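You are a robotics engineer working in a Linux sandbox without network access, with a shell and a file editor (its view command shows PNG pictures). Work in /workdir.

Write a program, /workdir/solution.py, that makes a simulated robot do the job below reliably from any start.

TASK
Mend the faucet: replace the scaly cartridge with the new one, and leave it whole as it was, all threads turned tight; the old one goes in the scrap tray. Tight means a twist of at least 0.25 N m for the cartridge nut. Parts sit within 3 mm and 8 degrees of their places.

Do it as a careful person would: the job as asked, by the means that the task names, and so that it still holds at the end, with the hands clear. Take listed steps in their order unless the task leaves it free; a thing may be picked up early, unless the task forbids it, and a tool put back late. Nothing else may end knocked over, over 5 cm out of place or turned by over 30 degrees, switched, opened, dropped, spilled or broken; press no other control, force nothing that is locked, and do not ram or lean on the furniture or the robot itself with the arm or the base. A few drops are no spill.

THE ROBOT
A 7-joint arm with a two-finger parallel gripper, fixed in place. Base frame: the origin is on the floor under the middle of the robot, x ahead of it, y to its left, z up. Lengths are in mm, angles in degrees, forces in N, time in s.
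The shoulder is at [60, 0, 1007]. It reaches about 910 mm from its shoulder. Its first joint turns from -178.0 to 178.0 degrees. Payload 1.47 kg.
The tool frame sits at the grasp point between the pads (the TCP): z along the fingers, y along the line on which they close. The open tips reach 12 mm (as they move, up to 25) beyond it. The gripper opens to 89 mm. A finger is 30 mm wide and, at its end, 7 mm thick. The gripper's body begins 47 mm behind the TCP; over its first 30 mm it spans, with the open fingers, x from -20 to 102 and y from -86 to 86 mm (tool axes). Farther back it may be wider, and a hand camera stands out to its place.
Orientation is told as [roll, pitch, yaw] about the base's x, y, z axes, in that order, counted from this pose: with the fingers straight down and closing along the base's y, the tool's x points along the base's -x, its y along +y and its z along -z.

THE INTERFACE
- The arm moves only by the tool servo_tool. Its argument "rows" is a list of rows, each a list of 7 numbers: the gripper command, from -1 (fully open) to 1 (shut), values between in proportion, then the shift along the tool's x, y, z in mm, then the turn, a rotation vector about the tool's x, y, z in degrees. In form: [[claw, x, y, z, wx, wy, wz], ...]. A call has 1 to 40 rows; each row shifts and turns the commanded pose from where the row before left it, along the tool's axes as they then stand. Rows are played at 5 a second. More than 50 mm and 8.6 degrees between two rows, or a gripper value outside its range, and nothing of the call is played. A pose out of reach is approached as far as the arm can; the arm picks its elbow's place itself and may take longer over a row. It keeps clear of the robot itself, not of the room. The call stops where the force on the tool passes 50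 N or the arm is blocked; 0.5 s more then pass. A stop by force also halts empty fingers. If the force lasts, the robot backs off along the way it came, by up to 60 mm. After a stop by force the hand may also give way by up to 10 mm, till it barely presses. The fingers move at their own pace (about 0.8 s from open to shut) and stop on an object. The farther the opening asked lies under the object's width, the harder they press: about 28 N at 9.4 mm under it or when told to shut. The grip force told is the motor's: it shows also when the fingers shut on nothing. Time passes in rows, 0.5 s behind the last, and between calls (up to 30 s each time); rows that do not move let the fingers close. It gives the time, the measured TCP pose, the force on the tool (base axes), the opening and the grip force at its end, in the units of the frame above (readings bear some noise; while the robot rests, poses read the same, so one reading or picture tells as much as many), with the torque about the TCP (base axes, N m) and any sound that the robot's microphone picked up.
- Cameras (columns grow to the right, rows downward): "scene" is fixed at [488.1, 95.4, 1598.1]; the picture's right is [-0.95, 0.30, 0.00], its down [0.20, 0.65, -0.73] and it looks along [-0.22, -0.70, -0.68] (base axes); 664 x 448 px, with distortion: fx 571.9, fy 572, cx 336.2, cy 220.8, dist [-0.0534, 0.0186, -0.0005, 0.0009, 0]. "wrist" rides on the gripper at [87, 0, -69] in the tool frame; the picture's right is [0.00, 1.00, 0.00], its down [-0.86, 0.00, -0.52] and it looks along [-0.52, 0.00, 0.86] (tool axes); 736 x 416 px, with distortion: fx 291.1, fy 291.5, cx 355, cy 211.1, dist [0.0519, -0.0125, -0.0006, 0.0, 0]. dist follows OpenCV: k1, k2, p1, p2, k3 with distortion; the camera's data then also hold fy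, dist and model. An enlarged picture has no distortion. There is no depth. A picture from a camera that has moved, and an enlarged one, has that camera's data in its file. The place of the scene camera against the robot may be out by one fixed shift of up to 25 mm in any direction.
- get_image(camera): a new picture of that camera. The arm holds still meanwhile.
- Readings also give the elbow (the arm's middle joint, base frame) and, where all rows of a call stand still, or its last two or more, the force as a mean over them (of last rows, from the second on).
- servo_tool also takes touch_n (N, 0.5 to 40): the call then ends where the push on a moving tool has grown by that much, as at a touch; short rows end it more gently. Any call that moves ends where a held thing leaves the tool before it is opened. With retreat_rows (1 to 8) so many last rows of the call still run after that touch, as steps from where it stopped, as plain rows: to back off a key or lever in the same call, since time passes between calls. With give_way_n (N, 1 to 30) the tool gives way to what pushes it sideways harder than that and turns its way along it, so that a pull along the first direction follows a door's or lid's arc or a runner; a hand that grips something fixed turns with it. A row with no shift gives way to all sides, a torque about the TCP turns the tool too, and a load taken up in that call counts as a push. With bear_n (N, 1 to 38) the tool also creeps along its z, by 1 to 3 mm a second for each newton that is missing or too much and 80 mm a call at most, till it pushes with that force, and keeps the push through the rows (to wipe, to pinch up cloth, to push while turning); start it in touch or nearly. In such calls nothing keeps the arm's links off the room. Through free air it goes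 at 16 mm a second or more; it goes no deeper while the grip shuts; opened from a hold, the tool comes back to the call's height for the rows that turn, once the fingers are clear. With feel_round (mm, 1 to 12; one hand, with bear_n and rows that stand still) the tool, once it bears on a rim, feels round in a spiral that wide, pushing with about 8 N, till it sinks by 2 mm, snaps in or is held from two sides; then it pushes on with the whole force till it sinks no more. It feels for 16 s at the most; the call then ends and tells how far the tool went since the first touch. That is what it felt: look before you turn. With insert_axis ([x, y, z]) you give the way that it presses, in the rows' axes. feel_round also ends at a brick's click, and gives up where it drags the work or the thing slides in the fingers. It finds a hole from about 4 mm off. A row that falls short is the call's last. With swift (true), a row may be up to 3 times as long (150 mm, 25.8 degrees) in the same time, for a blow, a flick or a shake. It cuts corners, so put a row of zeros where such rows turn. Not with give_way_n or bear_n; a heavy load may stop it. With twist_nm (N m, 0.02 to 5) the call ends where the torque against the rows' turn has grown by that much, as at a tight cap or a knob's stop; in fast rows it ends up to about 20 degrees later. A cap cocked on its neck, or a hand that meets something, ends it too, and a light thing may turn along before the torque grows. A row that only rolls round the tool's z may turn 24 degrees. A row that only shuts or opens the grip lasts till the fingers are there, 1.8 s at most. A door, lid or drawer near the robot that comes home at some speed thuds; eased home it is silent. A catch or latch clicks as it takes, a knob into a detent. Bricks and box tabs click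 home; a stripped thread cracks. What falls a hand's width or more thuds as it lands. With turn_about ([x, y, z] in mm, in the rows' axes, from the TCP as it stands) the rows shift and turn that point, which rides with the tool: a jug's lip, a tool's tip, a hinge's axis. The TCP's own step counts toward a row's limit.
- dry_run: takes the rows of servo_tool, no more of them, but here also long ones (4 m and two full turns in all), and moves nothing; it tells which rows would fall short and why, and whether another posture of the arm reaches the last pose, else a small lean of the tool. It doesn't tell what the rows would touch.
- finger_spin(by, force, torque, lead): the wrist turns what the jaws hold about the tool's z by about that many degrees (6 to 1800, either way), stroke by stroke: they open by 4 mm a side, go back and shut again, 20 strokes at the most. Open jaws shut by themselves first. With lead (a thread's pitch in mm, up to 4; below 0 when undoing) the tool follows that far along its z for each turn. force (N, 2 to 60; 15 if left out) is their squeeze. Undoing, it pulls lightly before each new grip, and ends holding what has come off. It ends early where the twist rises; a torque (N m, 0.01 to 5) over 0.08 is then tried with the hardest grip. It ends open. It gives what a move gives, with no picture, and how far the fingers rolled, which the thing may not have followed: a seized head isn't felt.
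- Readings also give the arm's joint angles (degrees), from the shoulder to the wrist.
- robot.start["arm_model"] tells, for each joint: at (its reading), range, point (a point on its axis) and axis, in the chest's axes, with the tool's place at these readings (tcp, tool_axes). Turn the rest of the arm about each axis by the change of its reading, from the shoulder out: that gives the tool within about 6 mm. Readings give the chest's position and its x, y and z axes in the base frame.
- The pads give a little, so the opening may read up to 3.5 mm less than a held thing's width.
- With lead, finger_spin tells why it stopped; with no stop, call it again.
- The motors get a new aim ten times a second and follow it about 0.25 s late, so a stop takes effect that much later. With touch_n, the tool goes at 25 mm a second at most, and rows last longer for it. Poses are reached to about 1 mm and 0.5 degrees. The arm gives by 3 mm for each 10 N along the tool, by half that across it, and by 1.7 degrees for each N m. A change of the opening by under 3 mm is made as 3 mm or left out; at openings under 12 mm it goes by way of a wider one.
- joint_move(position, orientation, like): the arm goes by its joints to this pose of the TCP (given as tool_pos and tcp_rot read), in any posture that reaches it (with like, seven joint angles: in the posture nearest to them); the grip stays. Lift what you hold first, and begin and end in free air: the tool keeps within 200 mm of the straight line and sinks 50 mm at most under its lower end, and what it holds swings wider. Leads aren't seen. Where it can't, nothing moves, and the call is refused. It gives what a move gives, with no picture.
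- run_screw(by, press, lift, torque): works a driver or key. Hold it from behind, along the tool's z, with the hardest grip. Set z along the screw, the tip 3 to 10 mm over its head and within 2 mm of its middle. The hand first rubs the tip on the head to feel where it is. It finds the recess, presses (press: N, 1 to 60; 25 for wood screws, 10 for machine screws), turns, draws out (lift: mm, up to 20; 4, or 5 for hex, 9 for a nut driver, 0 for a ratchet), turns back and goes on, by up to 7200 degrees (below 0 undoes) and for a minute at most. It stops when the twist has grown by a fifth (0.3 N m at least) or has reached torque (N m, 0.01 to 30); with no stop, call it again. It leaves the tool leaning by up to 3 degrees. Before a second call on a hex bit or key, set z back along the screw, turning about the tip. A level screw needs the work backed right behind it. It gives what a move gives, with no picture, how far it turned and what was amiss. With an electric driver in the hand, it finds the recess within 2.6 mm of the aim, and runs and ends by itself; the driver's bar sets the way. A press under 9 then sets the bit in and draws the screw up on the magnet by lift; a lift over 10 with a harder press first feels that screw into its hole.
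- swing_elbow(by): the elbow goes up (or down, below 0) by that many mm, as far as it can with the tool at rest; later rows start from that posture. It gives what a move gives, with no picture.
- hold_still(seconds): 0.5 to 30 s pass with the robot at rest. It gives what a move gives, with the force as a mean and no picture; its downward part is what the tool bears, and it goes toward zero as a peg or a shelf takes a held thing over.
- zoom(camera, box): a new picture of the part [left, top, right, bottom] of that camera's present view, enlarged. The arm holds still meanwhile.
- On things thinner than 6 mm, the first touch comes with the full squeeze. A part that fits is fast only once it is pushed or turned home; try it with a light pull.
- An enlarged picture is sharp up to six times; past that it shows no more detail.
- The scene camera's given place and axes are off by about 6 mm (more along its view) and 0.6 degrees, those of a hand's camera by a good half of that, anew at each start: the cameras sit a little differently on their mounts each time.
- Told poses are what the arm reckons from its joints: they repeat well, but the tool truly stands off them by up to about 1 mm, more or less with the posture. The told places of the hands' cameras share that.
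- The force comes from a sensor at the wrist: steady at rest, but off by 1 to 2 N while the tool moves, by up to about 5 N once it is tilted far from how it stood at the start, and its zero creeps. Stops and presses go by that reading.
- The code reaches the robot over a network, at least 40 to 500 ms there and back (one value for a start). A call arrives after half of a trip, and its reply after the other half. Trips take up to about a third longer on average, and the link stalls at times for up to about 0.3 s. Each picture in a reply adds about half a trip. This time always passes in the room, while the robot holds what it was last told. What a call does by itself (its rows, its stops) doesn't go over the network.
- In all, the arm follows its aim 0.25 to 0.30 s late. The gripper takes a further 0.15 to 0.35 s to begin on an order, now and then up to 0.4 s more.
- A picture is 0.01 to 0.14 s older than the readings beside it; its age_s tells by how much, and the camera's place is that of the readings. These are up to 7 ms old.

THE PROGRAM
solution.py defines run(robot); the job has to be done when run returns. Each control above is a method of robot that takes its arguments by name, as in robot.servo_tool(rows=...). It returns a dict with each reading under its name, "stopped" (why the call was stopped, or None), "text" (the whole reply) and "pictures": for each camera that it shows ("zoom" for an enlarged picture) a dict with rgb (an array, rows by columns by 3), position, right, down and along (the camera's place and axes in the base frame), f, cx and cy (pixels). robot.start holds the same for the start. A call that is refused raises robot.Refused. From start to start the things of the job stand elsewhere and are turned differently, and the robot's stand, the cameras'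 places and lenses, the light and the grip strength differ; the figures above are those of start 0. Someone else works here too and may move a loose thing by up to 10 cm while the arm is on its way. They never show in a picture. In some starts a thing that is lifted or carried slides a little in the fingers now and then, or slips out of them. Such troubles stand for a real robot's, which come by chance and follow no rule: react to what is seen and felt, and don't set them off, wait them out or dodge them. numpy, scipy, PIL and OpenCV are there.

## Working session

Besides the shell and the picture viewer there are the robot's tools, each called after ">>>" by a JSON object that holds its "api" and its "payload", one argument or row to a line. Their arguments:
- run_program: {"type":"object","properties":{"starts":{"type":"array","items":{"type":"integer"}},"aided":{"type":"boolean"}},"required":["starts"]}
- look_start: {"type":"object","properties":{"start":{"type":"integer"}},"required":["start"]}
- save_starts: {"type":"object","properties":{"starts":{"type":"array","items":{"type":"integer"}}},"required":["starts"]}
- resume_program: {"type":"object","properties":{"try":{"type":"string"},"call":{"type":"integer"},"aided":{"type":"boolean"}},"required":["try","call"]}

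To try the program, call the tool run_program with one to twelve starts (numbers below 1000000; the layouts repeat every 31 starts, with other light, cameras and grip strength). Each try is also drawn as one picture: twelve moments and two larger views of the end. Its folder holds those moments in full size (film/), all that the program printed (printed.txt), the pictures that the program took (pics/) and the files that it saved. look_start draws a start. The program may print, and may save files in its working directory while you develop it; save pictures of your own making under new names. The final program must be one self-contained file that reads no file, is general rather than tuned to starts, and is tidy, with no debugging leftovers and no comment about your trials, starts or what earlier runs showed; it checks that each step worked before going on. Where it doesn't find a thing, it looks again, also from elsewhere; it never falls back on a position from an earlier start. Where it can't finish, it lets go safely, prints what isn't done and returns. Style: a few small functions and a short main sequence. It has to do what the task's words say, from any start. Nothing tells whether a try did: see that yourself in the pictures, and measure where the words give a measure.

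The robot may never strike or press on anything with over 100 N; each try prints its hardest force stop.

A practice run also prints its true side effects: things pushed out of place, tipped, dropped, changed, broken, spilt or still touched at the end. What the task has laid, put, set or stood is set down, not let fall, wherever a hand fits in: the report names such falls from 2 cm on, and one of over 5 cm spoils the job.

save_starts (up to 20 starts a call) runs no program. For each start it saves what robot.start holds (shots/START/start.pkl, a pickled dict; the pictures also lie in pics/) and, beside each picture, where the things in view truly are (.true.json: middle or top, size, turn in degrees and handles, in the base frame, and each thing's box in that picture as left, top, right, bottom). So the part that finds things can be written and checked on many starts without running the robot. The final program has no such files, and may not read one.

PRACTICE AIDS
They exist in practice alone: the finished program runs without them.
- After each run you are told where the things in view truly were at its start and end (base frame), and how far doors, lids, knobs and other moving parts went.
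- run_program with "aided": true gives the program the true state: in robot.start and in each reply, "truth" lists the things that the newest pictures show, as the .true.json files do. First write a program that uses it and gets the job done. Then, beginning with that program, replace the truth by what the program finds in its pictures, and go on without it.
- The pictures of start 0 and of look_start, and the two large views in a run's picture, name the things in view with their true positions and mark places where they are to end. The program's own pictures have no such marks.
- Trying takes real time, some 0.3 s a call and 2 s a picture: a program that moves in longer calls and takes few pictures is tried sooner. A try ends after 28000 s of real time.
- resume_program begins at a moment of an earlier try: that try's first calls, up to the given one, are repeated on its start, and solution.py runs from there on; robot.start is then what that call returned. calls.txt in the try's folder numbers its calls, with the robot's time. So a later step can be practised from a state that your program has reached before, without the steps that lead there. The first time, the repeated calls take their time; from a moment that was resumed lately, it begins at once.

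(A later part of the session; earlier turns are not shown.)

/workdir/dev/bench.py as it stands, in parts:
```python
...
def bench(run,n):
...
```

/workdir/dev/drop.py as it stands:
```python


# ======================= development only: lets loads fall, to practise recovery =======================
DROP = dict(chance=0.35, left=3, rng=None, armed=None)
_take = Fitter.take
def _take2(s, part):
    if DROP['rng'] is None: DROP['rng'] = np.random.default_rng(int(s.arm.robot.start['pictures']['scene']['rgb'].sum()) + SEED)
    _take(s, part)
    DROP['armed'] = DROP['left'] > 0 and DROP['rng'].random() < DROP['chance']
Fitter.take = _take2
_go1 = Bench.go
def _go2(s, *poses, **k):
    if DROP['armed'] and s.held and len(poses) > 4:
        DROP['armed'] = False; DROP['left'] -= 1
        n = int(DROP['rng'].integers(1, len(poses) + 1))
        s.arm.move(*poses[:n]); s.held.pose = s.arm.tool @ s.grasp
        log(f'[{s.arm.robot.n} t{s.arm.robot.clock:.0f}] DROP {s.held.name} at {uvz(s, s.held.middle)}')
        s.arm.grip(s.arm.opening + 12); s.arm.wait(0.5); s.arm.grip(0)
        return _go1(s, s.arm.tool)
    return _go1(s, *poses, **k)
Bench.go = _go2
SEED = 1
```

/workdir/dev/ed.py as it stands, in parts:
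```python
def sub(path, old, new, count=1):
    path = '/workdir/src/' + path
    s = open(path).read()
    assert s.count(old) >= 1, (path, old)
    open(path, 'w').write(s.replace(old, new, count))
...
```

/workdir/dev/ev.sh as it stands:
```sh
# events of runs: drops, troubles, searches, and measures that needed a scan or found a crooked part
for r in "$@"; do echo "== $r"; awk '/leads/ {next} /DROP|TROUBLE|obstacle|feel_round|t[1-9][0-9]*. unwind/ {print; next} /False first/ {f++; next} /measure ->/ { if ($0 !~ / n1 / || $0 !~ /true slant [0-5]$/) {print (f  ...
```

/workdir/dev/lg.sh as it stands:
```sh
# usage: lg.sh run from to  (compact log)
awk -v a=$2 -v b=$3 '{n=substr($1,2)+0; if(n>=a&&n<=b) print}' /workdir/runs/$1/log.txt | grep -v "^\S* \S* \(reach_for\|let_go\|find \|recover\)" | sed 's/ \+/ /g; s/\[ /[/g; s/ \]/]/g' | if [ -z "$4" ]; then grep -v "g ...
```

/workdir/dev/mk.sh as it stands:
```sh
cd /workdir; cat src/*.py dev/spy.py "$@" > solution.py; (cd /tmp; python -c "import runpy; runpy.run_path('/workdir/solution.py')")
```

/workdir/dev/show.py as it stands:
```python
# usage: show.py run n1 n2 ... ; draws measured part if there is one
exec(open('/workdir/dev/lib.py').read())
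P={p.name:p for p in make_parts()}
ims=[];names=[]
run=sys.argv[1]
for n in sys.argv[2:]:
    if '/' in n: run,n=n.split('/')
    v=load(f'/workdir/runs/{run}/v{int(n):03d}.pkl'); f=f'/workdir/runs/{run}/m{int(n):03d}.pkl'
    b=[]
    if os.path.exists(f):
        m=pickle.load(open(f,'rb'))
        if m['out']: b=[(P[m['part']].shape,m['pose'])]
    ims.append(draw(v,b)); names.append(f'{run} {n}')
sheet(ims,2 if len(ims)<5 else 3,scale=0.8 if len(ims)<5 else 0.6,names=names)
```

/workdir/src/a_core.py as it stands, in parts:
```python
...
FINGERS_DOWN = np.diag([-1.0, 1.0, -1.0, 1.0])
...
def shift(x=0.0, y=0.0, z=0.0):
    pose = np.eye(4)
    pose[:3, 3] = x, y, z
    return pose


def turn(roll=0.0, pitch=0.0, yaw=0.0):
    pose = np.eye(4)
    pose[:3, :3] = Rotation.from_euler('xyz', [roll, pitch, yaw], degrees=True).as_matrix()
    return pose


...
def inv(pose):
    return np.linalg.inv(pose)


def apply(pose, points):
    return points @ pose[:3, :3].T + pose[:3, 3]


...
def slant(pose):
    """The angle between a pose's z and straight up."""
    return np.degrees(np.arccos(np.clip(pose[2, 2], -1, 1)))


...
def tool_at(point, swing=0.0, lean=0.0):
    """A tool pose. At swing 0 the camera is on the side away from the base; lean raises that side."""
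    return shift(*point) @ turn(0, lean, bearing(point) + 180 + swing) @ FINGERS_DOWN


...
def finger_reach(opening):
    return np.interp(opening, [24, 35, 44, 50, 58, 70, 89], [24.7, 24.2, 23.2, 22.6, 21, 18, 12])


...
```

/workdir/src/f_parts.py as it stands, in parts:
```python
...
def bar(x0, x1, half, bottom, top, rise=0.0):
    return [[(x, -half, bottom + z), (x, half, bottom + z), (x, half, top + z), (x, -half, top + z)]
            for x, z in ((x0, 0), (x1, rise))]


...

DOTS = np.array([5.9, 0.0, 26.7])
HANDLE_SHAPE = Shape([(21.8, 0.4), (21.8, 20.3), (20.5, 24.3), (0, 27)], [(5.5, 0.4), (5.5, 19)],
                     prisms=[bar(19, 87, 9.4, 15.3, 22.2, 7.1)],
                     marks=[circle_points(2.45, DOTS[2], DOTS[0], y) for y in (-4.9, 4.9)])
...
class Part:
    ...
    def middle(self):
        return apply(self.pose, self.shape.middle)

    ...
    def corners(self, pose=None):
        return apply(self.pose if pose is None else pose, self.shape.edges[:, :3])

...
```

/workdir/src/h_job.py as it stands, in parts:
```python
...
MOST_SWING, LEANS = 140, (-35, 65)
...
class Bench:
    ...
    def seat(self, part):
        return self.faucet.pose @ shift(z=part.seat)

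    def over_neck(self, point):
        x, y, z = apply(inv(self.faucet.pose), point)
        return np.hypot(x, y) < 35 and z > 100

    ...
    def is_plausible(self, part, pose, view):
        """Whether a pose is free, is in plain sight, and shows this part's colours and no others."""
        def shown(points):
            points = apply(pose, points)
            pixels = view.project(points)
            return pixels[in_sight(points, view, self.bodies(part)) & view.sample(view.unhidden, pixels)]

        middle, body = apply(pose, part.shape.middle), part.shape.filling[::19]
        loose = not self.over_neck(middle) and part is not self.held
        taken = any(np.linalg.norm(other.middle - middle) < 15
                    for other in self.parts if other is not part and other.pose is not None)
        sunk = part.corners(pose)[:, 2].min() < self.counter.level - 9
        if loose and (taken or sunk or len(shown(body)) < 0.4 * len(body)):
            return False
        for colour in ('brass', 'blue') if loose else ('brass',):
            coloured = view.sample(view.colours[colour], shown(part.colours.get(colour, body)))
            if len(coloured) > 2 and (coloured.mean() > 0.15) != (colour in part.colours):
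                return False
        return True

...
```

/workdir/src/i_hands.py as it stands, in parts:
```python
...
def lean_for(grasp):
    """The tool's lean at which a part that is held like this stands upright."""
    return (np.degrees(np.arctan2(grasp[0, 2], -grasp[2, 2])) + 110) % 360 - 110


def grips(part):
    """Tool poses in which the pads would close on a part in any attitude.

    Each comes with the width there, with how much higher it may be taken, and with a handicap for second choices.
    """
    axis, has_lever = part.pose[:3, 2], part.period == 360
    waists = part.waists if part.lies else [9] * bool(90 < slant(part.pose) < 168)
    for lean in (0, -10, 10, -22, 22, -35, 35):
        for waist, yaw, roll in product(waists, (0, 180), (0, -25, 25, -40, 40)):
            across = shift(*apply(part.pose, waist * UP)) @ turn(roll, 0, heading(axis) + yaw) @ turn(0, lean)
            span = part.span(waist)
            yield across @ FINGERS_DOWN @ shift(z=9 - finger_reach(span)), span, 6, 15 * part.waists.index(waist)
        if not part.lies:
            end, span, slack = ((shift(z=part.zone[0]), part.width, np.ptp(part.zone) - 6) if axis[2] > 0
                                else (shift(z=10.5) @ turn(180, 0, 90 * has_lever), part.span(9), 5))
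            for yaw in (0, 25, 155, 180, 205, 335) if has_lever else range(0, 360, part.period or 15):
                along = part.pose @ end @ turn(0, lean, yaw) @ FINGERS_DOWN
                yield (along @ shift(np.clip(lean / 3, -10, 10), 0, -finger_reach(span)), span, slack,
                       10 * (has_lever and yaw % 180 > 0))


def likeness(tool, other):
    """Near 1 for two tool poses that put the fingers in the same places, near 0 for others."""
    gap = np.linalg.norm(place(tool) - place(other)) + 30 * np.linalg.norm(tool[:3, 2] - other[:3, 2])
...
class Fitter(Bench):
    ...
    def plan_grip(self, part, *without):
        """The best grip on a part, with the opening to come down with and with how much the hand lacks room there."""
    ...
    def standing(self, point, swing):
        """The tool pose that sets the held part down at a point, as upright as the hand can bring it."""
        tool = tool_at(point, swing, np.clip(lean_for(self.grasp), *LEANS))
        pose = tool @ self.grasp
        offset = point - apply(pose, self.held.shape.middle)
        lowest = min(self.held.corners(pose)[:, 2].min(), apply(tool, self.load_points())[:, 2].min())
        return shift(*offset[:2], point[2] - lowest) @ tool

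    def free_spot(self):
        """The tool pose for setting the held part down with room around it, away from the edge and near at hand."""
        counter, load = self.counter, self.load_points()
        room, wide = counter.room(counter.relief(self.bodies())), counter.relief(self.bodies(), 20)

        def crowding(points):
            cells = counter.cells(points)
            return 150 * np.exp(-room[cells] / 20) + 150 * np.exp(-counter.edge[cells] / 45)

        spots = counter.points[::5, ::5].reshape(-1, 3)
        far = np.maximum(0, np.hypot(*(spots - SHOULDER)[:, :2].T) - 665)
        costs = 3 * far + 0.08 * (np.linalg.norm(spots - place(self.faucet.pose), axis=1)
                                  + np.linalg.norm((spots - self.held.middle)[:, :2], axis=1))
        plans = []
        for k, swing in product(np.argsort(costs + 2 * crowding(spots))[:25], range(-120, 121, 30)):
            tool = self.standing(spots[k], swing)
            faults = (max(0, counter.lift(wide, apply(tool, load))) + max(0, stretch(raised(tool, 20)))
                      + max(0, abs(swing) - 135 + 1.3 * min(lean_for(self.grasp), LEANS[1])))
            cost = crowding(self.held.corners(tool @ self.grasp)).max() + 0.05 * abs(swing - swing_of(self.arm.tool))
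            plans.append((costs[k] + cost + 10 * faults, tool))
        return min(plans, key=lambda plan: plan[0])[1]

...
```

```bash
cd /workdir; ls runs | tail -15; ls runs/033* | head -20
```

```text
032_start77
032_start78
032_start79
032_start80
032_start81
033_start72
033_start73
033_start74
033_start76
033_start77
033_start79
033_start80
033_start82
033_start83
033_start84
runs/033_start72:
calls.txt
counter.pkl
film
film.png
log.txt
m035.pkl
m036.pkl
m039.pkl
m043.pkl
m049.pkl
m051.pkl
m058.pkl
m062.pkl
m068.pkl
m070.pkl
m077.pkl
m081.pkl
m090.pkl
m092.pkl
```

```bash
cd /workdir; grep -n "=====" runs/033_start80/log.txt; sh dev/ev.sh 033_start80 | tail -40
```

```text
1:[0 t0] persist =========== prepare 
16:[40 t58] persist =========== take_off the handle
44:[66 t114] persist =========== take_off the cover ring
74:[92 t166] persist =========== take_off the cartridge nut
97:[114 t305] persist =========== scrap the old cartridge
126:[141 t355] persist =========== put_on the new cartridge
151:[161 t388] persist =========== screw_on the cartridge nut
187:[193 t534] persist =========== snap_on the cover ring
[316] cover ring v316 True first 0.72 best 0.72 n1 HELD lean 142.9 [338.5 -17.2 16.9] slant 177.9 yaw -3 | err [-0.8 0.2 -0.] true slant 180
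[318] cover ring v318 True first 0.70 best 0.70 n1 HELD lean 143.1 [308.5 13.3 46.5] slant 78.2 yaw -90 | err [-0.5 0.8 -0.4] true slant 80
[323] unwind UNWIND [-120.4, -7.6, 76.1, 111.2, 81.1, 47.0, -93.2]
(1 misses) [331] cover ring v331 True first 0.79 best 0.79 n1 [338.8 -17. 10.2] slant 3.7 yaw -1 | err [-0.9 0. 2.3] true slant 180
(2 misses) [336] cover ring v336 True first 0.60 best 0.87 n43 [339.3 -17.7 9.] slant 178.8 yaw 1 | err [-0.1 -0.1 1.1] true slant 180
[343] cover ring v343 True first 0.74 best 0.74 n1 HELD lean 144.8 [340.3 -17.4 18.5] slant 179.8 yaw 1 | err [-0.6 0.8 0.6] true slant 180
[344] cover ring v344 True first 0.76 best 0.76 n1 HELD lean 144.8 [340.3 -17.3 18.2] slant 179.8 yaw 0 | err [-0.7 0.8 0.3] true slant 180
[346] cover ring v346 True first 0.76 best 0.76 n1 HELD lean 144.7 [308.8 11. 46.8] slant 79.8 yaw -89 | err [-2. 0.5 -0.2] true slant 80
(1 misses) [357] cover ring v357 True first 0.82 best 0.82 n1 [340.3 -12.3 10.] slant 4.3 yaw 0 | err [-1.2 0.4 2.1] true slant 180
(2 misses) [362] cover ring v362 True first 0.60 best 0.87 n43 [340.8 -13.1 9.1] slant 179.0 yaw -4 | err [-0.4 0.2 1.1] true slant 180
[369] cover ring v369 True first 0.76 best 0.76 n1 HELD lean 145.6 [340.8 -12.3 17.8] slant 179.8 yaw -3 | err [-0.9 0.8 0.8] true slant 180
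[370] cover ring v370 True first 0.72 best 0.72 n1 HELD lean 145.6 [340.9 -12.4 17.7] slant 179.7 yaw -2 | err [-0.7 0.7 0.8] true slant 180
[378] cover ring v378 True first 0.76 best 0.76 n1 [339.4 -5.5 9.5] slant 179.6 yaw -0 | err [-1.1 0.5 1.6] true slant 180
(2 misses) [383] cover ring v383 True first 0.82 best 0.82 n1 [339.3 -6. 8.4] slant 179.6 yaw -2 | err [-0.8 0.1 0.4] true slant 180
[389] cover ring v389 True first 0.78 best 0.78 n1 HELD lean 145.1 [339. -5.3 18.5] slant 179.7 yaw -2 | err [-1.5 0.3 0.6] true slant 180
[390] cover ring v390 True first 0.76 best 0.76 n1 HELD lean 145.0 [339. -5.4 18.4] slant 179.7 yaw -2 | err [-1.4 0.3 0.5] true slant 180
[392] cover ring v392 True first 0.78 best 0.78 n1 HELD lean 144.8 [310.4 12.3 47.7] slant 79.7 yaw 26 | err [-1.2 1.6 -0.3] true slant 80
[397] unwind UNWIND [77.6, 14.4, -102.2, 113.6, -59.1, 26.8, 85.3]
[404] unwind UNWIND [144.4, -59.1, -158.5, 28.0, -12.8, 100.7, 34.4]
(1 misses) [408] cover ring v408 True first 0.74 best 0.74 n1 [299.4 -24.9 9.8] slant 10.3 yaw -2 | err [-1. 0.3 1.9] true slant 180
(2 misses) [413] cover ring v413 True first 0.54 best 0.85 n43 [299.7 -25.2 8.8] slant 179.5 yaw -4 | err [-0.6 0.2 0.9] true slant 180
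[420] cover ring v420 True first 0.60 best 0.65 n15 HELD lean 148.9 [299.2 -24.3 18.9] slant 176.5 yaw -7 | err [-1.6 -0.5 2.] true slant 180
[421] cover ring v421 True first 0.64 best 0.64 n1 HELD lean 151.0 [297.6 -24.3 20.2] slant 174.5 yaw -6 | err [-2.8 -1.6 3.3] true slant 180
[429] cover ring v429 True first 0.54 best 0.79 n43 [290.7 -15.2 10.3] slant 179.4 yaw 3 | err [-1.1 -0. 2.4] true slant 180
(2 misses) [434] cover ring v434 True first 0.82 best 0.82 n1 [291.8 -14.9 8.2] slant 179.5 yaw 4 | err [-0.5 0.9 0.3] true slant 180
[440] cover ring v440 True first 0.72 best 0.72 n1 HELD lean 143.7 [290.6 -14.5 16.4] slant 178.1 yaw 4 | err [-0.7 0.4 -0.5] true slant 180
[441] cover ring v441 True first 0.72 best 0.72 n1 HELD lean 143.7 [290.4 -14.6 16.4] slant 178.1 yaw 3 | err [-0.6 0.2 -0.5] true slant 180
[443] cover ring v443 True first 0.69 best 0.69 n1 HELD lean 143.7 [286.7 12.7 46.1] slant 79.0 yaw -96 | err [-0.5 1. -0.8] true slant 81
[448] unwind UNWIND [-120.1, -11.8, 71.5, 112.8, 84.5, 50.6, -94.1]
(1 misses) [456] cover ring v456 True first 0.81 best 0.81 n1 [312.6 -22.3 10.] slant 3.9 yaw 0 | err [-1.5 0.4 2.1] true slant 180
(2 misses) [461] cover ring v461 True first 0.57 best 0.87 n43 [313. -23.4 8.8] slant 178.8 yaw 5 | err [-0.5 -0.1 0.9] true slant 180
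[468] cover ring v468 True first 0.73 best 0.73 n1 HELD lean 144.7 [313.3 -22.7 17.8] slant 179.7 yaw 4 | err [-0.8 1.6 -0.1] true slant 180
[469] cover ring v469 True first 0.70 best 0.70 n1 HELD lean 144.7 [313.3 -22.7 17.9] slant 179.7 yaw 3 | err [-0.8 1.6 -0.] true slant 180
[471] cover ring v471 True first 0.76 best 0.76 n1 HELD lean 144.7 [287.9 11.6 46.2] slant 79.5 yaw -94 | err [-0.9 0. 0.3] true slant 80
[476] unwind UNWIND [-139.3, 15.4, 106.8, 115.2, 58.1, 25.9, -84.9]
(1 misses) [484] cover ring v484 True first 0.76 best 0.76 n1 [326.9 -16.5 10.1] slant 9.1 yaw -2 | err [-0.6 0.5 2.2] true slant 180
(2 misses) [489] cover ring v489 True first 0.44 best 0.83 n43 [327.1 -16.9 8.1] slant 179.8 yaw -4 | err [-0.1 0.3 0.2] true slant 180
[495] cover ring v495 True first 0.70 best 0.70 n1 HELD lean 142.8 [326. -16.1 16.8] slant 177.8 yaw -3 | err [-0.5 0.2 -1.1] true slant 180
[496] cover ring v496 True first 0.71 best 0.71 n1 HELD lean 142.8 [326.1 -16.3 16.8] slant 177.8 yaw -4 | err [-0.3 0.1 -1.1] true slant 180
[498] cover ring v498 True first 0.71 best 0.71 n1 HELD lean 142.9 [308.9 13.5 45.7] slant 77.8 yaw -91 | err [-0.4 0.2 -0.2] true slant 80
```

```bash
cd /workdir; grep -n "=====" runs/033_start83/log.txt; sh dev/ev.sh 033_start83 | tail -40
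```

```text
1:[0 t0] persist =========== prepare 
17:[41 t49] persist =========== take_off the handle
45:[67 t99] persist =========== take_off the cover ring
73:[93 t142] persist =========== take_off the cartridge nut
97:[116 t276] persist =========== scrap the old cartridge
119:[135 t310] persist =========== put_on the new cartridge
144:[155 t341] persist =========== screw_on the cartridge nut
180:[187 t476] persist =========== snap_on the cover ring
(2 misses) [325] cover ring v325 True first 0.57 best 0.88 n43 [224.6 -101.4 9.8] slant 179.2 yaw -1 | err [0.4 -1.1 0.8] true slant 180
[332] cover ring v332 True first 0.65 best 0.65 n1 HELD lean 146.2 [224.9 -100.5 18.] slant 179.4 yaw 2 | err [-0. 0.7 -0.] true slant 180
[333] cover ring v333 True first 0.65 best 0.65 n1 HELD lean 146.2 [224.9 -100.6 18.] slant 179.5 yaw 3 | err [0. 0.7 0.] true slant 180
[335] cover ring v335 True first 0.67 best 0.67 n1 HELD lean 146.4 [234.5 -63.7 46.6] slant 81.5 yaw -155 | err [-1.2 0.5 -0.4] true slant 81
[340] unwind UNWIND [14.2, 16.2, -21.2, 91.6, 114.6, -49.5, -88.4]
(1 misses) [348] cover ring v348 True first 0.57 best 0.79 n43 [225.4 -95.4 11.6] slant 179.4 yaw -0 | err [-1.3 -0.4 2.6] true slant 180
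(2 misses) [353] cover ring v353 True first 0.85 best 0.85 n1 [226.9 -95.5 8.5] slant 179.8 yaw 1 | err [-0.2 0.6 -0.5] true slant 180
[359] cover ring v359 True first 0.76 best 0.76 n1 HELD lean 145.2 [226.4 -94.7 18.5] slant 179.5 yaw 2 | err [-0.1 0.9 -0.5] true slant 180
[360] cover ring v360 True first 0.75 best 0.75 n1 HELD lean 145.2 [226.4 -94.7 18.5] slant 179.4 yaw 1 | err [0. 0.9 -0.5] true slant 180
[362] cover ring v362 True first 0.79 best 0.79 n1 HELD lean 145.2 [234.5 -62.7 47.9] slant 80.2 yaw -154 | err [-1. 0.3 0.9] true slant 80
[367] unwind UNWIND [5.1, 14.7, -10.3, 92.6, 111.4, -51.0, -87.5]
(1 misses) [375] cover ring v375 True first 0.56 best 0.77 n43 [225.3 -100.6 12.5] slant 5.5 yaw 0 | err [-0.6 -0.1 3.5] true slant 180
(2 misses) [380] cover ring v380 True first 0.56 best 0.87 n43 [225.7 -101.7 9.7] slant 179.2 yaw -1 | err [0.4 -0.6 0.7] true slant 180
[387] cover ring v387 True first 0.73 best 0.73 n1 HELD lean 145.7 [226.4 -101.5 18.6] slant 179.8 yaw -3 | err [-0.2 1. -0.4] true slant 180
[388] cover ring v388 True first 0.72 best 0.72 n1 HELD lean 145.6 [226.4 -101.4 18.6] slant 179.9 yaw -2 | err [0.6 1.1 -0.4] true slant 180
[390] cover ring v390 True first 0.75 best 0.75 n1 HELD lean 145.6 [234.7 -62.7 47.] slant 80.7 yaw -154 | err [-0.8 0.4 1.] true slant 81
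[395] unwind UNWIND [7.4, 15.3, -12.8, 91.9, 112.2, -51.2, -87.7]
(1 misses) [403] cover ring v403 True first 0.52 best 0.78 n43 [223.7 -94.8 11.8] slant 4.1 yaw 0 | err [-0.9 -0.1 2.8] true slant 180
(2 misses) [408] cover ring v408 True first 0.57 best 0.86 n43 [224.2 -96.4 10.1] slant 179.5 yaw 3 | err [0.5 -0.9 1.1] true slant 180
[415] cover ring v415 True first 0.62 best 0.62 n1 HELD lean 148.8 [226.3 -96.4 19.9] slant 176.7 yaw -0 | err [1.1 1.6 0.9] true slant 180
[416] cover ring v416 True first 0.60 best 0.69 n15 HELD lean 148.6 [226.2 -96.2 19.7] slant 177.0 yaw -1 | err [0.9 1.7 0.7] true slant 180
[418] cover ring v418 True first 0.75 best 0.75 n1 HELD lean 145.6 [234.1 -63.4 46.3] slant 80.5 yaw -158 | err [-1.7 0.4 0.3] true slant 80
[423] unwind UNWIND [19.2, 16.9, -27.9, 90.9, 117.8, -47.9, -90.9]
(1 misses) [431] cover ring v431 True first 0.56 best 0.77 n43 [227.1 -109.8 11.3] slant 174.2 yaw -1 | err [-0.9 -0.3 2.3] true slant 180
(2 misses) [436] cover ring v436 True first 0.80 best 0.80 n1 [229. -109.8 8.9] slant 179.6 yaw 4 | err [0.5 1.1 -0.1] true slant 180
[442] cover ring v442 True first 0.72 best 0.72 n1 HELD lean 145.3 [228.5 -108.4 19.] slant 179.8 yaw 4 | err [0.1 1.6 0.] true slant 180
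[443] cover ring v443 True first 0.73 best 0.73 n1 HELD lean 145.3 [228.5 -108.5 19.] slant 179.9 yaw 4 | err [0.2 1.6 -0.] true slant 180
[445] cover ring v445 True first 0.76 best 0.76 n1 HELD lean 145.3 [255.6 -42.2 47.6] slant 80.4 yaw -122 | err [-1.6 -0.4 0.6] true slant 81
[450] unwind UNWIND [-98.9, 47.9, 116.0, 117.4, 77.0, -58.1, -105.2]
(1 misses) [458] cover ring v458 True first 0.69 best 0.69 n1 [266.3 -71.8 11.2] slant 2.1 yaw 0 | err [-1.4 0.2 2.2] true slant 180
(2 misses) [463] cover ring v463 True first 0.60 best 0.86 n43 [266.5 -73.3 9.7] slant 179.3 yaw -2 | err [-0.2 -0.8 0.7] true slant 180
[470] cover ring v470 True first 0.58 best 0.58 n15 HELD lean 148.4 [267.9 -72. 19.3] slant 176.9 yaw 1 | err [-0.2 1.2 0.3] true slant 180
[471] cover ring v471 True first 0.60 best 0.65 n15 HELD lean 148.4 [268.2 -72.2 19.3] slant 177.1 yaw 2 | err [0.2 1.3 0.3] true slant 180
[473] cover ring v473 True first 0.73 best 0.73 n1 HELD lean 145.3 [255.1 -41.1 46.2] slant 80.4 yaw -123 | err [-2. 0.2 1.2] true slant 81
[478] unwind UNWIND [-109.1, 34.9, 115.9, 118.8, 83.3, -45.1, -100.8]
(1 misses) [486] cover ring v486 True first 0.72 best 0.72 n1 [263.6 -77.9 11.6] slant 2.8 yaw -0 | err [-1. -0. 2.6] true slant 180
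(2 misses) [491] cover ring v491 True first 0.59 best 0.85 n43 [264.3 -79.4 9.8] slant 179.4 yaw 4 | err [0.5 -0.6 0.8] true slant 180
[498] cover ring v498 True first 0.65 best 0.65 n1 HELD lean 147.9 [266.3 -79.4 19.5] slant 177.6 yaw 7 | err [0.9 1.8 0.5] true slant 180
[499] cover ring v499 True first 0.64 best 0.64 n1 HELD lean 147.9 [266.2 -79.5 19.4] slant 177.6 yaw 9 | err [0.9 1.7 1.4] true slant 180
[501] cover ring v501 True first 0.76 best 0.76 n1 HELD lean 145.4 [255.8 -41.4 47.2] slant 80.3 yaw -128 | err [-1.3 0.4 1.2] true slant 80
```

```bash
cd /workdir; sh dev/lg.sh 033_start80 336 358 all; grep -h "cover ring.*HELD lean 1[34]" runs/03[02]*/log.txt | wc -l; for r in runs/03[023]*; do n=$(grep -c "cover ring.*HELD lean 1[34]" $r/log.txt); [ $n -gt 0 ] && echo $r $n; done
```

```text
[336 t853] measure -> the cover ring v336 True first 0.60 best 0.87 n43 [339.3 -17.7 9.] slant 178.8 yaw 1 | err [-0.1 -0.1 1.1] true slant 180
[336 t853] take the cover ring
[338 t863] go -> 14 [343.6 -15.3 60.3] sw 100 err [0.3 0.5 0.2 -0. 0.1 0.] F [-0.6, -0.2, 0.1] w 64.2 J [-13 50 -4 63 -34 69 -78] 
[339 t864] go -> 2 [342.7 -14.6 60.9] sw 100 err [-0.5 -0.5 -0.1 -0. 0.1 0.] F [-0.9, 0.3, -0.1] w 64.2 J [-13 50 -4 63 -34 69 -78] 
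[340 t866] go -> 1 [343.2 -15.1 30.3] sw 100 err [0.1 0.1 0.3 -0.1 -0.3 0.2] F [-0.4, 0.2, 0.2] w 64.2 J [-13 52 -4 65 -35 66 -75] 
[341 t868] slide_clear 
[342 t870] go -> 1 [343.9 -15.4 40.] sw 100 err [0.5 0.5 0.3 0. 0. -0.] F [-0.6, 0.0, 0.0] w 48.6 J [-13 52 -4 64 -35 67 -76] 
[342 t870] mount 
[343 t870] measure -> the cover ring v343 True first 0.74 best 0.74 n1 HELD lean 144.8 [340.3 -17.4 18.5] slant 179.8 yaw 1 | err [-0.6 0.8 0.6] true slant 180
[343 t870] set_aside 
[344 t870] measure -> the cover ring v344 True first 0.76 best 0.76 n1 HELD lean 144.8 [340.3 -17.3 18.2] slant 179.8 yaw 0 | err [-0.7 0.8 0.3] true slant 180
[345 t877] go -> 15 [291.9 25.5 48.2] sw 31 err [0.9 0.6 -0.4 0.1 -0.1 -0.1] F [-0.1, -0.2, 0.5] w 48.6 J [-88 49 64 109 110 7 -164] 
[346 t877] measure -> the cover ring v346 True first 0.76 best 0.76 n1 HELD lean 144.7 [308.8 11. 46.8] slant 79.8 yaw -89 | err [-2. 0.5 -0.2] true slant 80
[347 t879] go -> 1 [291.7 26.1 35.9] sw 32 err [-0.7 -0.7 -0.2 -0.3 -0.2 0.] F [-0.5, -0.1, -0.2] w 48.6 J [-86 48 60 110 109 10 -163] 
[348 t881] go -> 1 [291.4 24.9 26.6] sw 32 err [4.7 0.4 -2.1 0.2 -0.2 -0.1] F [-0.5, 0.2, 1.3] w 48.6 J [-84 47 56 110 108 13 -161] TOUCH 
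[350 t885] go -> 2 [267.6 47. 90.8] sw 34 err [0.2 -0.6 -0.9 -0. 0. -0.] F [-0.5, -0.2, 0.2] w 62.7 J [-94 35 64 118 99 15 -145] 
[351 t889] go -> 12 [310.6 7.4 88.9] sw 32 err [0.3 1.3 0.7 0.3 0.2 0.1] F [-0.9, 0.4, 0.3] w 62.7 J [-28 54 4 45 -8 88 -29] 
[353 t890] measure -> the cover ring v353 False first 0.07 best 0.22 n43 [308.6 10.8 25.1] slant 79.9 yaw -88 | err [-39.9 -5.7 17.2] true slant 180
[353 t890] leads the cover ring
[353 t890] leads the cover ring
[355 t898] go -> 10 [301. 40.7 229.6] sw -0 err [-0.9 -1.5 0.1 -0.1 0.1 0.] F [0.0, -0.2, 0.1] w 88.9 J [-29 14 2 92 -1 53 1] 
[356 t898] track_faucet -> True [433.77 -534.88 820.09] 45.1
[357 t898] measure -> the cover ring v357 True first 0.82 best 0.82 n1 [340.3 -12.3 10.] slant 4.3 yaw 0 | err [-1.2 0.4 2.1] true slant 180
[358 t898] measure -> the cover ring v358 False first 0.29 best 0.35 n43 [172.9 -168.3 12.4] slant 16.5 yaw -1 | err [-9. -228.4 4.5] true slant 180
0
runs/033_start73 2
runs/033_start80 27
runs/033_start83 35
```

```bash
cd /workdir; grep "cover ring v\|DROP\|TROUBLE" runs/033_start73/log.txt | sed 's/ \+/ /g' | cut -c1-170 | tail -32; grep -h "cover ring.*true slant \(8[5-9]\|9[0-9]\)$" runs/0[23]*/log.txt | grep -v HELD | grep True | wc -l
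```

```text
[62 t90] measure -> the cover ring v62 True first 0.83 best 0.83 n1 [ 0.1 -1.6 142.6] slant 0.2 yaw 46 | err [ 2. -0.6 1.3] true slant 0
[68 t100] measure -> the cover ring v68 True first 0.93 best 0.93 n1 HELD lean 0.1 [ 1.2 -1.9 186.6] slant 0.7 yaw 45 | err [ 3.1 -1.1 1.3] true slant 0
[69 t102] DROP the cover ring at [ 21.7 -1.3 192.1]
[73 t108] TROUBLE in go: the cover ring slipped out of the fingers
[79 t115] measure -> the cover ring v79 True first 0.55 best 0.67 n43 [ 71.6 5. 103. ] slant 172.0 yaw 3 | err [0.9 1.1 1.4] true slant 172
[80 t115] measure -> the cover ring v80 False first 0.43 best 0.68 n43 [ -0. -0. 149.8] slant 0.0 yaw 45 | err [-46.4 -52.9 48.2] true slant 172
[81 t115] measure -> the cover ring v81 False first 0.19 best 0.32 n43 [181. 1.6 24. ] slant 83.6 yaw 152 | err [ 80.9 75.8 -77.6] true slant 172
[82 t115] measure -> the cover ring v82 False first 0.03 best 0.09 n43 [326. 97.4 24.8] slant 87.5 yaw -153 | err [116.4 245.9 -76.7] true slant 172
[85 t132] measure -> the cover ring v85 True first 0.71 best 0.71 n1 [ 74. 5.5 101.6] slant 171.9 yaw 2 | err [ 2.2 3.2 -0. ] true slant 172
[91 t141] measure -> the cover ring v91 True first 0.73 best 0.73 n1 HELD lean 145.1 [ 73.8 5.5 113. ] slant 171.9 yaw 3 | err [ 3.1 3. -0.5] true slant 172
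[93 t149] measure -> the cover ring v93 True first 0.76 best 0.76 n1 HELD lean 145.6 [170.2 87. 45.9] slant 80.7 yaw -129 | err [0.1 1.8 2.4] true slant 81
[102 t172] measure -> the cover ring v102 True first 0.41 best 0.87 n43 [169.6 80.7 27. ] slant 90.4 yaw 61 | err [ 3.1 -0.2 0.5] true slant 90
[116 t280] DROP the cartridge nut at [ 79.5 1.6 174.8]
[120 t286] TROUBLE in go: the cartridge nut slipped out of the fingers
[158 t358] DROP the old cartridge at [-126. 24.4 74.6]
[162 t364] TROUBLE in go: the old cartridge slipped out of the fingers
[262 t632] measure -> the cover ring v262 True first 0.86 best 0.86 n1 [171. 80.3 27. ] slant 90.4 yaw 61 | err [ 3.2 -0.4 0.6] true slant 90
[268 t642] measure -> the cover ring v268 True first 0.90 best 0.90 n1 HELD lean 68.5 [171.5 80.4 35.7] slant 90.5 yaw 61 | err [3.4 0. 0.2] true slant 90
[269 t642] measure -> the cover ring v269 True first 0.90 best 0.90 n1 HELD lean 68.5 [171.7 80.4 35.6] slant 90.5 yaw 62 | err [ 3.6 -0.9 0.1] true slant 90
[271 t647] measure -> the cover ring v271 True first 0.84 best 0.84 n1 HELD lean 68.4 [170.9 85.9 29.3] slant 3.4 yaw 56 | err [0.2 1.5 1.9] true slant 3
[280 t665] measure -> the cover ring v280 True first 0.91 best 0.91 n1 [171.3 82.2 10.5] slant 0.1 yaw 61 | err [ 3. -0.9 1. ] true slant 0
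[286 t674] measure -> the cover ring v286 True first 0.88 best 0.88 n1 HELD lean 0.6 [172.1 82.1 20.3] slant 0.4 yaw 62 | err [ 2.7 -0.4 0.9] true slant 0
[289 t680] measure -> the cover ring v289 True first 0.89 best 0.89 n1 HELD lean 0.5 [ -2.2 -0.2 188.1] slant 0.2 yaw 47 | err [ 2.3 -0.2 1.5] true slant 0
[297 t693] measure -> the cover ring v297 True first 0.89 best 0.89 n1 [ -0.6 -1.3 144.1] slant 0.3 yaw 46 | err [ 1.5 -1. 1.6] true slant 0
6
```

```bash
cd /workdir; sh dev/ev.sh 033_start72 | grep -v "true slant [0-9]$" | tail -30; cat runs/033_start72/printed.txt | tail -3; grep -n "track_faucet" runs/033_start72/log.txt | cut -c1-100 | awk '{k=$6 $7 $8; if (substr(k,1,4)!=p) print; p=substr(k,1,4)}' | tail -12
```

```text
== 033_start72
(1 misses) [109] old cartridge v109 True first 0.59 best 0.59 n15 HELD lean -1.0 [-0.9 -0.2 178.8] slant 1.0 yaw 43 | err [-1.1 -1.4 -1.3] true slant 
[188] DROP the cover ring at [32.6 19.9 192.8]
[192] !! go: the cover ring slipped out of the fingers
(43 misses) [261] cover ring v261 True first 0.21 best 0.61 n43 [-1. 0.6 121.7] slant 10.2 yaw 47 | err [-289.9 1.2 933.6] true slant 180
(2 misses) [267] cover ring v267 True first 0.63 best 0.63 n1 [-0.8 1.1 122.2] slant 20.7 yaw 47 | err [-290.4 1.4 934.] true slant 180
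[273] !! go: the cover ring slipped out of the fingers
[399] !! find: the cover ring was not found
Stopped: the cover ring was not found. Not done: snap the cover ring on; put the handle on; see that the old cartridge is still in the tray
3 troubles
275:[278 t663]   track_faucet -> True [ 589.34 -432.91  819.95] 49.1
299:[302 t717]   track_faucet -> True [ 590.76 -432.8   819.95] 49.1
305:[308 t729]   track_faucet -> True [ 589.35 -432.9   819.95] 49.1
317:[320 t755]   track_faucet -> True [ 590.11 -433.56  819.95] 49.1
323:[326 t771]   track_faucet -> True [ 589.15 -430.08  819.95] 48.9
329:[333 t792]   track_faucet -> True [ 590.09 -433.57  819.95] 49.4
341:[346 t822]   track_faucet -> True [ 589.33 -432.92  819.95] 49.4
359:[364 t867]   track_faucet -> True [ 590.74 -432.82  819.95] 49.1
365:[370 t881]   track_faucet -> True [ 589.33 -432.92  819.95] 49.1
377:[382 t906]   track_faucet -> True [ 590.11 -433.57  819.95] 49.1
383:[388 t922]   track_faucet -> True [ 589.16 -430.09  819.95] 48.6
389:[395 t940]   track_faucet -> True [ 590.17 -433.55  819.95] 49.4
```

```bash
cd /workdir; sh dev/ev.sh 033_start79 | grep -v "true slant [0-9]$" | tail -20; cat runs/033_start79/printed.txt | tail -3
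```

```text
(1 misses) [152] old cartridge v152 True first 0.76 best 0.76 n1 [-34.5 -100.8 16.9] slant 90.0 yaw 46 | err [-1.4 0.9 -1.9] true slant 90
[158] old cartridge v158 True first 0.76 best 0.76 n1 HELD lean 90.4 [-33.4 -101.2 54.6] slant 89.9 yaw 46 | err [-1.3 1.3 -2.2] true slant 90
[159] old cartridge v159 True first 0.79 best 0.79 n1 HELD lean 90.4 [-33.4 -101.1 54.5] slant 89.9 yaw 46 | err [-1.4 1.4 -2.2] true slant 90
[161] old cartridge v161 True first 0.75 best 0.75 n1 HELD lean 90.3 [361.1 22.9 64.3] slant 25.2 yaw 30 | err [-2. 0.5 -3.5] true slant 25
[166] unwind UNWIND [40.2, 22.3, -30.1, 83.5, 123.2, -46.9, -95.4]
[272] DROP the handle at [82.1 -48.2 173.6]
[276] !! go: the handle slipped out of the fingers
[287] obstacle the handle
[287] !! obstacle: there is no room to grip the handle
[292] obstacle the handle
[292] !! obstacle: there is no room to grip the handle
[297] obstacle the handle
[302] obstacle the handle
[307] obstacle the handle
[312] obstacle the handle
[317] obstacle the handle
[322] obstacle the handle
[327] obstacle the handle
[332] obstacle the handle
[337] obstacle the handle
Stopped: there is no room to grip the handle. Not done: put the handle on; see that the old cartridge is still in the tray
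14 troubles
```

```bash
cd /workdir; sh dev/lg.sh 033_start79 276 292; cat dev/bench.py; ls runs/033_start79/v28*; python dev/show.py 033_start79 281 287
```

```text
[276 t723] TROUBLE in go: the handle slipped out of the fingers
[278 t726] go -> 2 [83. -48.4 220.4] sw 97 err [0.4 0. 0.1 0. 0. 0.1] F [0.6, 0.3, -0.9] w 38.9 J [-34 26 0 70 -1 84 -97] 
[278 t726] leads the handle
[278 t726] leads the handle
[280 t732] go -> 15 [75.9 -19.5 230.4] sw 0 err [0.7 0.7 -0. 0. 0.1 -0.1] F [1.0, -0.8, -0.6] w 88.4 J [-26 3 -8 107 1 50 -1] 
[281 t732] track_faucet -> True [469. -356.78 819.24] 44.9
[282 t732] measure -> the handle v282 False first 0.42 best 0.44 n29 [-46.4 -141.5 21.2] slant 87.9 yaw -135 | err [-83.8 -143.5 11.3] true slant 0
[283 t732] measure -> the handle v283 True first 0.60 best 0.67 n29 [53.7 -82.2 16.8] slant 0.7 yaw 18 | err [-1. 1.6 1.5] true slant 0
[284 t732] measure -> the handle v284 False first 0.25 best 0.47 n29 [-96.6 -142.6 22.] slant 95.1 yaw -133 | err [-117.5 -180.9 4.] true slant 0
[285 t750] go -> 12 [53.8 -81.2 69.5] sw 79 err [-0. -1.1 -0.2 0.2 0.1 0.2] F [0.7, 0.2, -0.8] w 88.4 J [-35 36 -2 80 1 64 -80] 
[287 t752] measure -> the handle v287 True first 0.79 best 0.79 n1 [52.7 -82.6 14.5] slant 1.1 yaw 18 | err [-1.5 1.1 -1.] true slant 0
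[287 t752] obstacle the handle
[287 t752] TROUBLE in obstacle: there is no room to grip the handle
[289 t756] go -> 2 [54. -81.6 104.4] sw 79 err [-0.1 0.2 0.3 -0. 0. 0.] F [0.6, 0.0, -0.9] w 87.6 J [-35 34 -2 77 1 70 -80] 
[290 t759] go -> 3 [53.2 -82.5 67.2] sw 80 err [0.3 -0.3 -0.5 -0.1 0.1 -0.] F [0.4, 0.1, -0.7] w 87.3 J [-35 36 -2 80 1 65 -80] 
[292 t760] measure -> the handle v292 True first 0.81 best 0.81 n1 [52.7 -82.8 14.2] slant 1.0 yaw 18 | err [-1.3 1. -1.2] true slant 0
[292 t760] obstacle the handle
[292 t760] TROUBLE in obstacle: there is no room to grip the handle
exec(open('/workdir/dev/lib.py').read())
def bench(run,n):
    m=pickle.load(open(f'/workdir/runs/{run}/m{n:03d}.pkl','rb')); v=load(f'/workdir/runs/{run}/v{n:03d}.pkl')
    class A: pass
    arm=A(); arm.tool=v.tool; arm.opening=v.opening; arm.camera=v.told
    b=Fitter(arm)
    for p in (*b.parts,b.faucet,b.tray): p.pose=m['parts'][p.name]
    part=[p for p in b.parts if p.name==m['part']][0]; part.pose=m['pose']
    b.counter=Counter.__new__(Counter); vars(b.counter).update(pickle.load(open(f'/workdir/runs/{run}/counter.pkl','rb')))
    return b,part,v
runs/033_start79/v281.pkl
runs/033_start79/v282.pkl
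runs/033_start79/v283.pkl
runs/033_start79/v284.pkl
runs/033_start79/v287.pkl
```

View /tmp/m1.png

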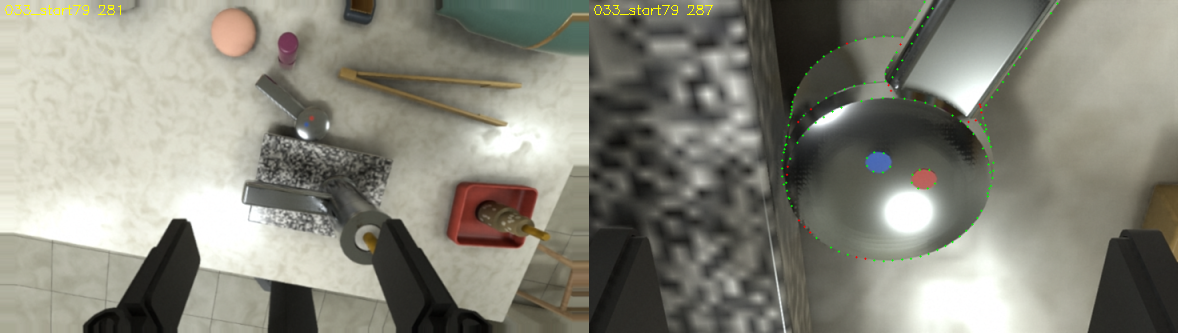

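```bash
cd /workdir; cp -r src /tmp/src_backup_ctx6; cat dev/ed.py; python - <<'E'
exec(open('dev/ed.py').read())
sub('src/i_hands.py', '''def grips(part):''', '''def resting_lean(grasp):
    """The tool's lean for setting a part down: as upright as may be, or on its side if it is held upside down."""
    lean = lean_for(grasp)
    return np.clip(lean - 90 * (lean > LEANS[1] + 55), *LEANS)


def grips(part):''')
sub('src/i_hands.py', '''        """The tool pose that sets the held part down at a point, as upright as the hand can bring it."""
        tool = tool_at(point, swing, np.clip(lean_for(self.grasp), *LEANS))''', '''        """The tool pose that sets the held part down at a point."""
        tool = tool_at(point, swing, resting_lean(self.grasp))''')
sub('src/i_hands.py', '''1.3 * min(lean_for(self.grasp), LEANS[1])))''', '''1.3 * resting_lean(self.grasp)))''')
sub('src/i_hands.py', '''                       10 * (has_lever and yaw % 180 > 0))
''', '''                       10 * (has_lever and yaw % 180 > 0))
        for yaw in (0, 180) if has_lever and slant(part.pose) < 40 else ():
            lever = part.pose @ shift(48, 0, 9) @ turn(0, lean, yaw) @ FINGERS_DOWN
            yield lever @ shift(z=-finger_reach(LEVER_WIDTH)), LEVER_WIDTH, 6, 120
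''')
sub('src/f_parts.py', '''DOTS = np.array([5.9, 0.0, 26.7])''', '''DOTS, LEVER_WIDTH = np.array([5.9, 0.0, 26.7]), 18.8''')
sub('src/f_parts.py', '''bar(19, 87, 9.4, 15.3''', '''bar(19, 87, LEVER_WIDTH / 2, 15.3''')
sub('src/h_job.py', '''        sunk = part.corners(pose)[:, 2].min() < self.counter.level - 9
        if loose and (taken or sunk or len(shown(body)) < 0.4 * len(body)):''', '''        sunk = (apply(self.seat(part), part.shape.middle)[2] - middle[2] if self.over_neck(middle)
                else self.counter.level - part.corners(pose)[:, 2].min())
        if sunk > 9 or loose and (taken or len(shown(body)) < 0.4 * len(body)):''')
E
python - <<'E'
exec(open('/workdir/dev/bench.py').read())
b,part,v=bench('033_start79',287)
b.arm.reply={'joint angles':[0]*7}
g=b.plan_grip(part); print(g.span,g.opening,g.fault, (inv(part.pose)@g.tool).round(1))
E
```

```text
def sub(path, old, new, count=1):
    path = '/workdir/src/' + path
    s = open(path).read()
    assert s.count(old) >= 1, (path, old)
    open(path, 'w').write(s.replace(old, new, count))
def between(path, a, b, new):
    path = '/workdir/src/' + path
    s = open(path).read(); i = s.index(a); j = s.index(b, i)
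    open(path, 'w').write(s[:i] + new + s[j:])
43.7 60 13.659768430257373 [[ 0.9  0.4  0.  -0.5]
 [ 0.4 -0.9 -0.   0.1]
 [ 0.   0.  -1.  51.9]
 [ 0.   0.   0.   1. ]]Traceback (most recent call last):
  File "<stdin>", line 2, in <module>
  File "<string>", line 3, in sub
FileNotFoundError: [Errno 2] No such file or directory: '/workdir/src/src/i_hands.py'
```

```bash
cd /workdir; python - <<'E'
exec(open('dev/ed.py').read())
sub('i_hands.py', '''def grips(part):''', '''def resting_lean(grasp):
    """The tool's lean for setting a part down: as upright as may be, or on its side if it is held upside down."""
    lean = lean_for(grasp)
    return np.clip(lean - 90 * (lean > LEANS[1] + 55), *LEANS)


def grips(part):''')
sub('i_hands.py', '''        """The tool pose that sets the held part down at a point, as upright as the hand can bring it."""
        tool = tool_at(point, swing, np.clip(lean_for(self.grasp), *LEANS))''', '''        """The tool pose that sets the held part down at a point."""
        tool = tool_at(point, swing, resting_lean(self.grasp))''')
sub('i_hands.py', '''1.3 * min(lean_for(self.grasp), LEANS[1])))''', '''1.3 * resting_lean(self.grasp)))''')
sub('i_hands.py', '''                       10 * (has_lever and yaw % 180 > 0))
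''', '''                       10 * (has_lever and yaw % 180 > 0))
        for yaw in (0, 180) if has_lever and slant(part.pose) < 40 else ():
            lever = part.pose @ shift(48, 0, 9) @ turn(0, lean, yaw) @ FINGERS_DOWN
            yield lever @ shift(z=-finger_reach(LEVER_WIDTH)), LEVER_WIDTH, 6, 120
''')
sub('f_parts.py', '''DOTS = np.array([5.9, 0.0, 26.7])''', '''DOTS, LEVER_WIDTH = np.array([5.9, 0.0, 26.7]), 18.8''')
sub('f_parts.py', '''bar(19, 87, 9.4, 15.3''', '''bar(19, 87, LEVER_WIDTH / 2, 15.3''')
sub('h_job.py', '''        sunk = part.corners(pose)[:, 2].min() < self.counter.level - 9
        if loose and (taken or sunk or len(shown(body)) < 0.4 * len(body)):''', '''        sunk = (apply(self.seat(part), part.shape.middle)[2] - middle[2] if self.over_neck(middle)
                else self.counter.level - part.corners(pose)[:, 2].min())
        if sunk > 9 or loose and (taken or len(shown(body)) < 0.4 * len(body)):''')
E
python - <<'E'
exec(open('/workdir/dev/bench.py').read())
b,part,v=bench('033_start79',287)
b.arm.reply={'joint angles':[0]*7}
g=b.plan_grip(part); print(g.span,g.opening,g.fault, (inv(part.pose)@g.tool).round(1))
E
```

```text
18.8 35 0 [[ 1.  -0.   0.2 43.7]
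 [-0.  -1.  -0.   0. ]
 [ 0.2  0.  -1.  33.3]
 [ 0.   0.   0.   1. ]]
```

```bash
cd /workdir; sh dev/mk.sh dev/drop.py; python dev/unused.py; awk 'length>120' src/*.py | wc -l
```

```text
long refine 27
unused def run
1440 lines
0
```

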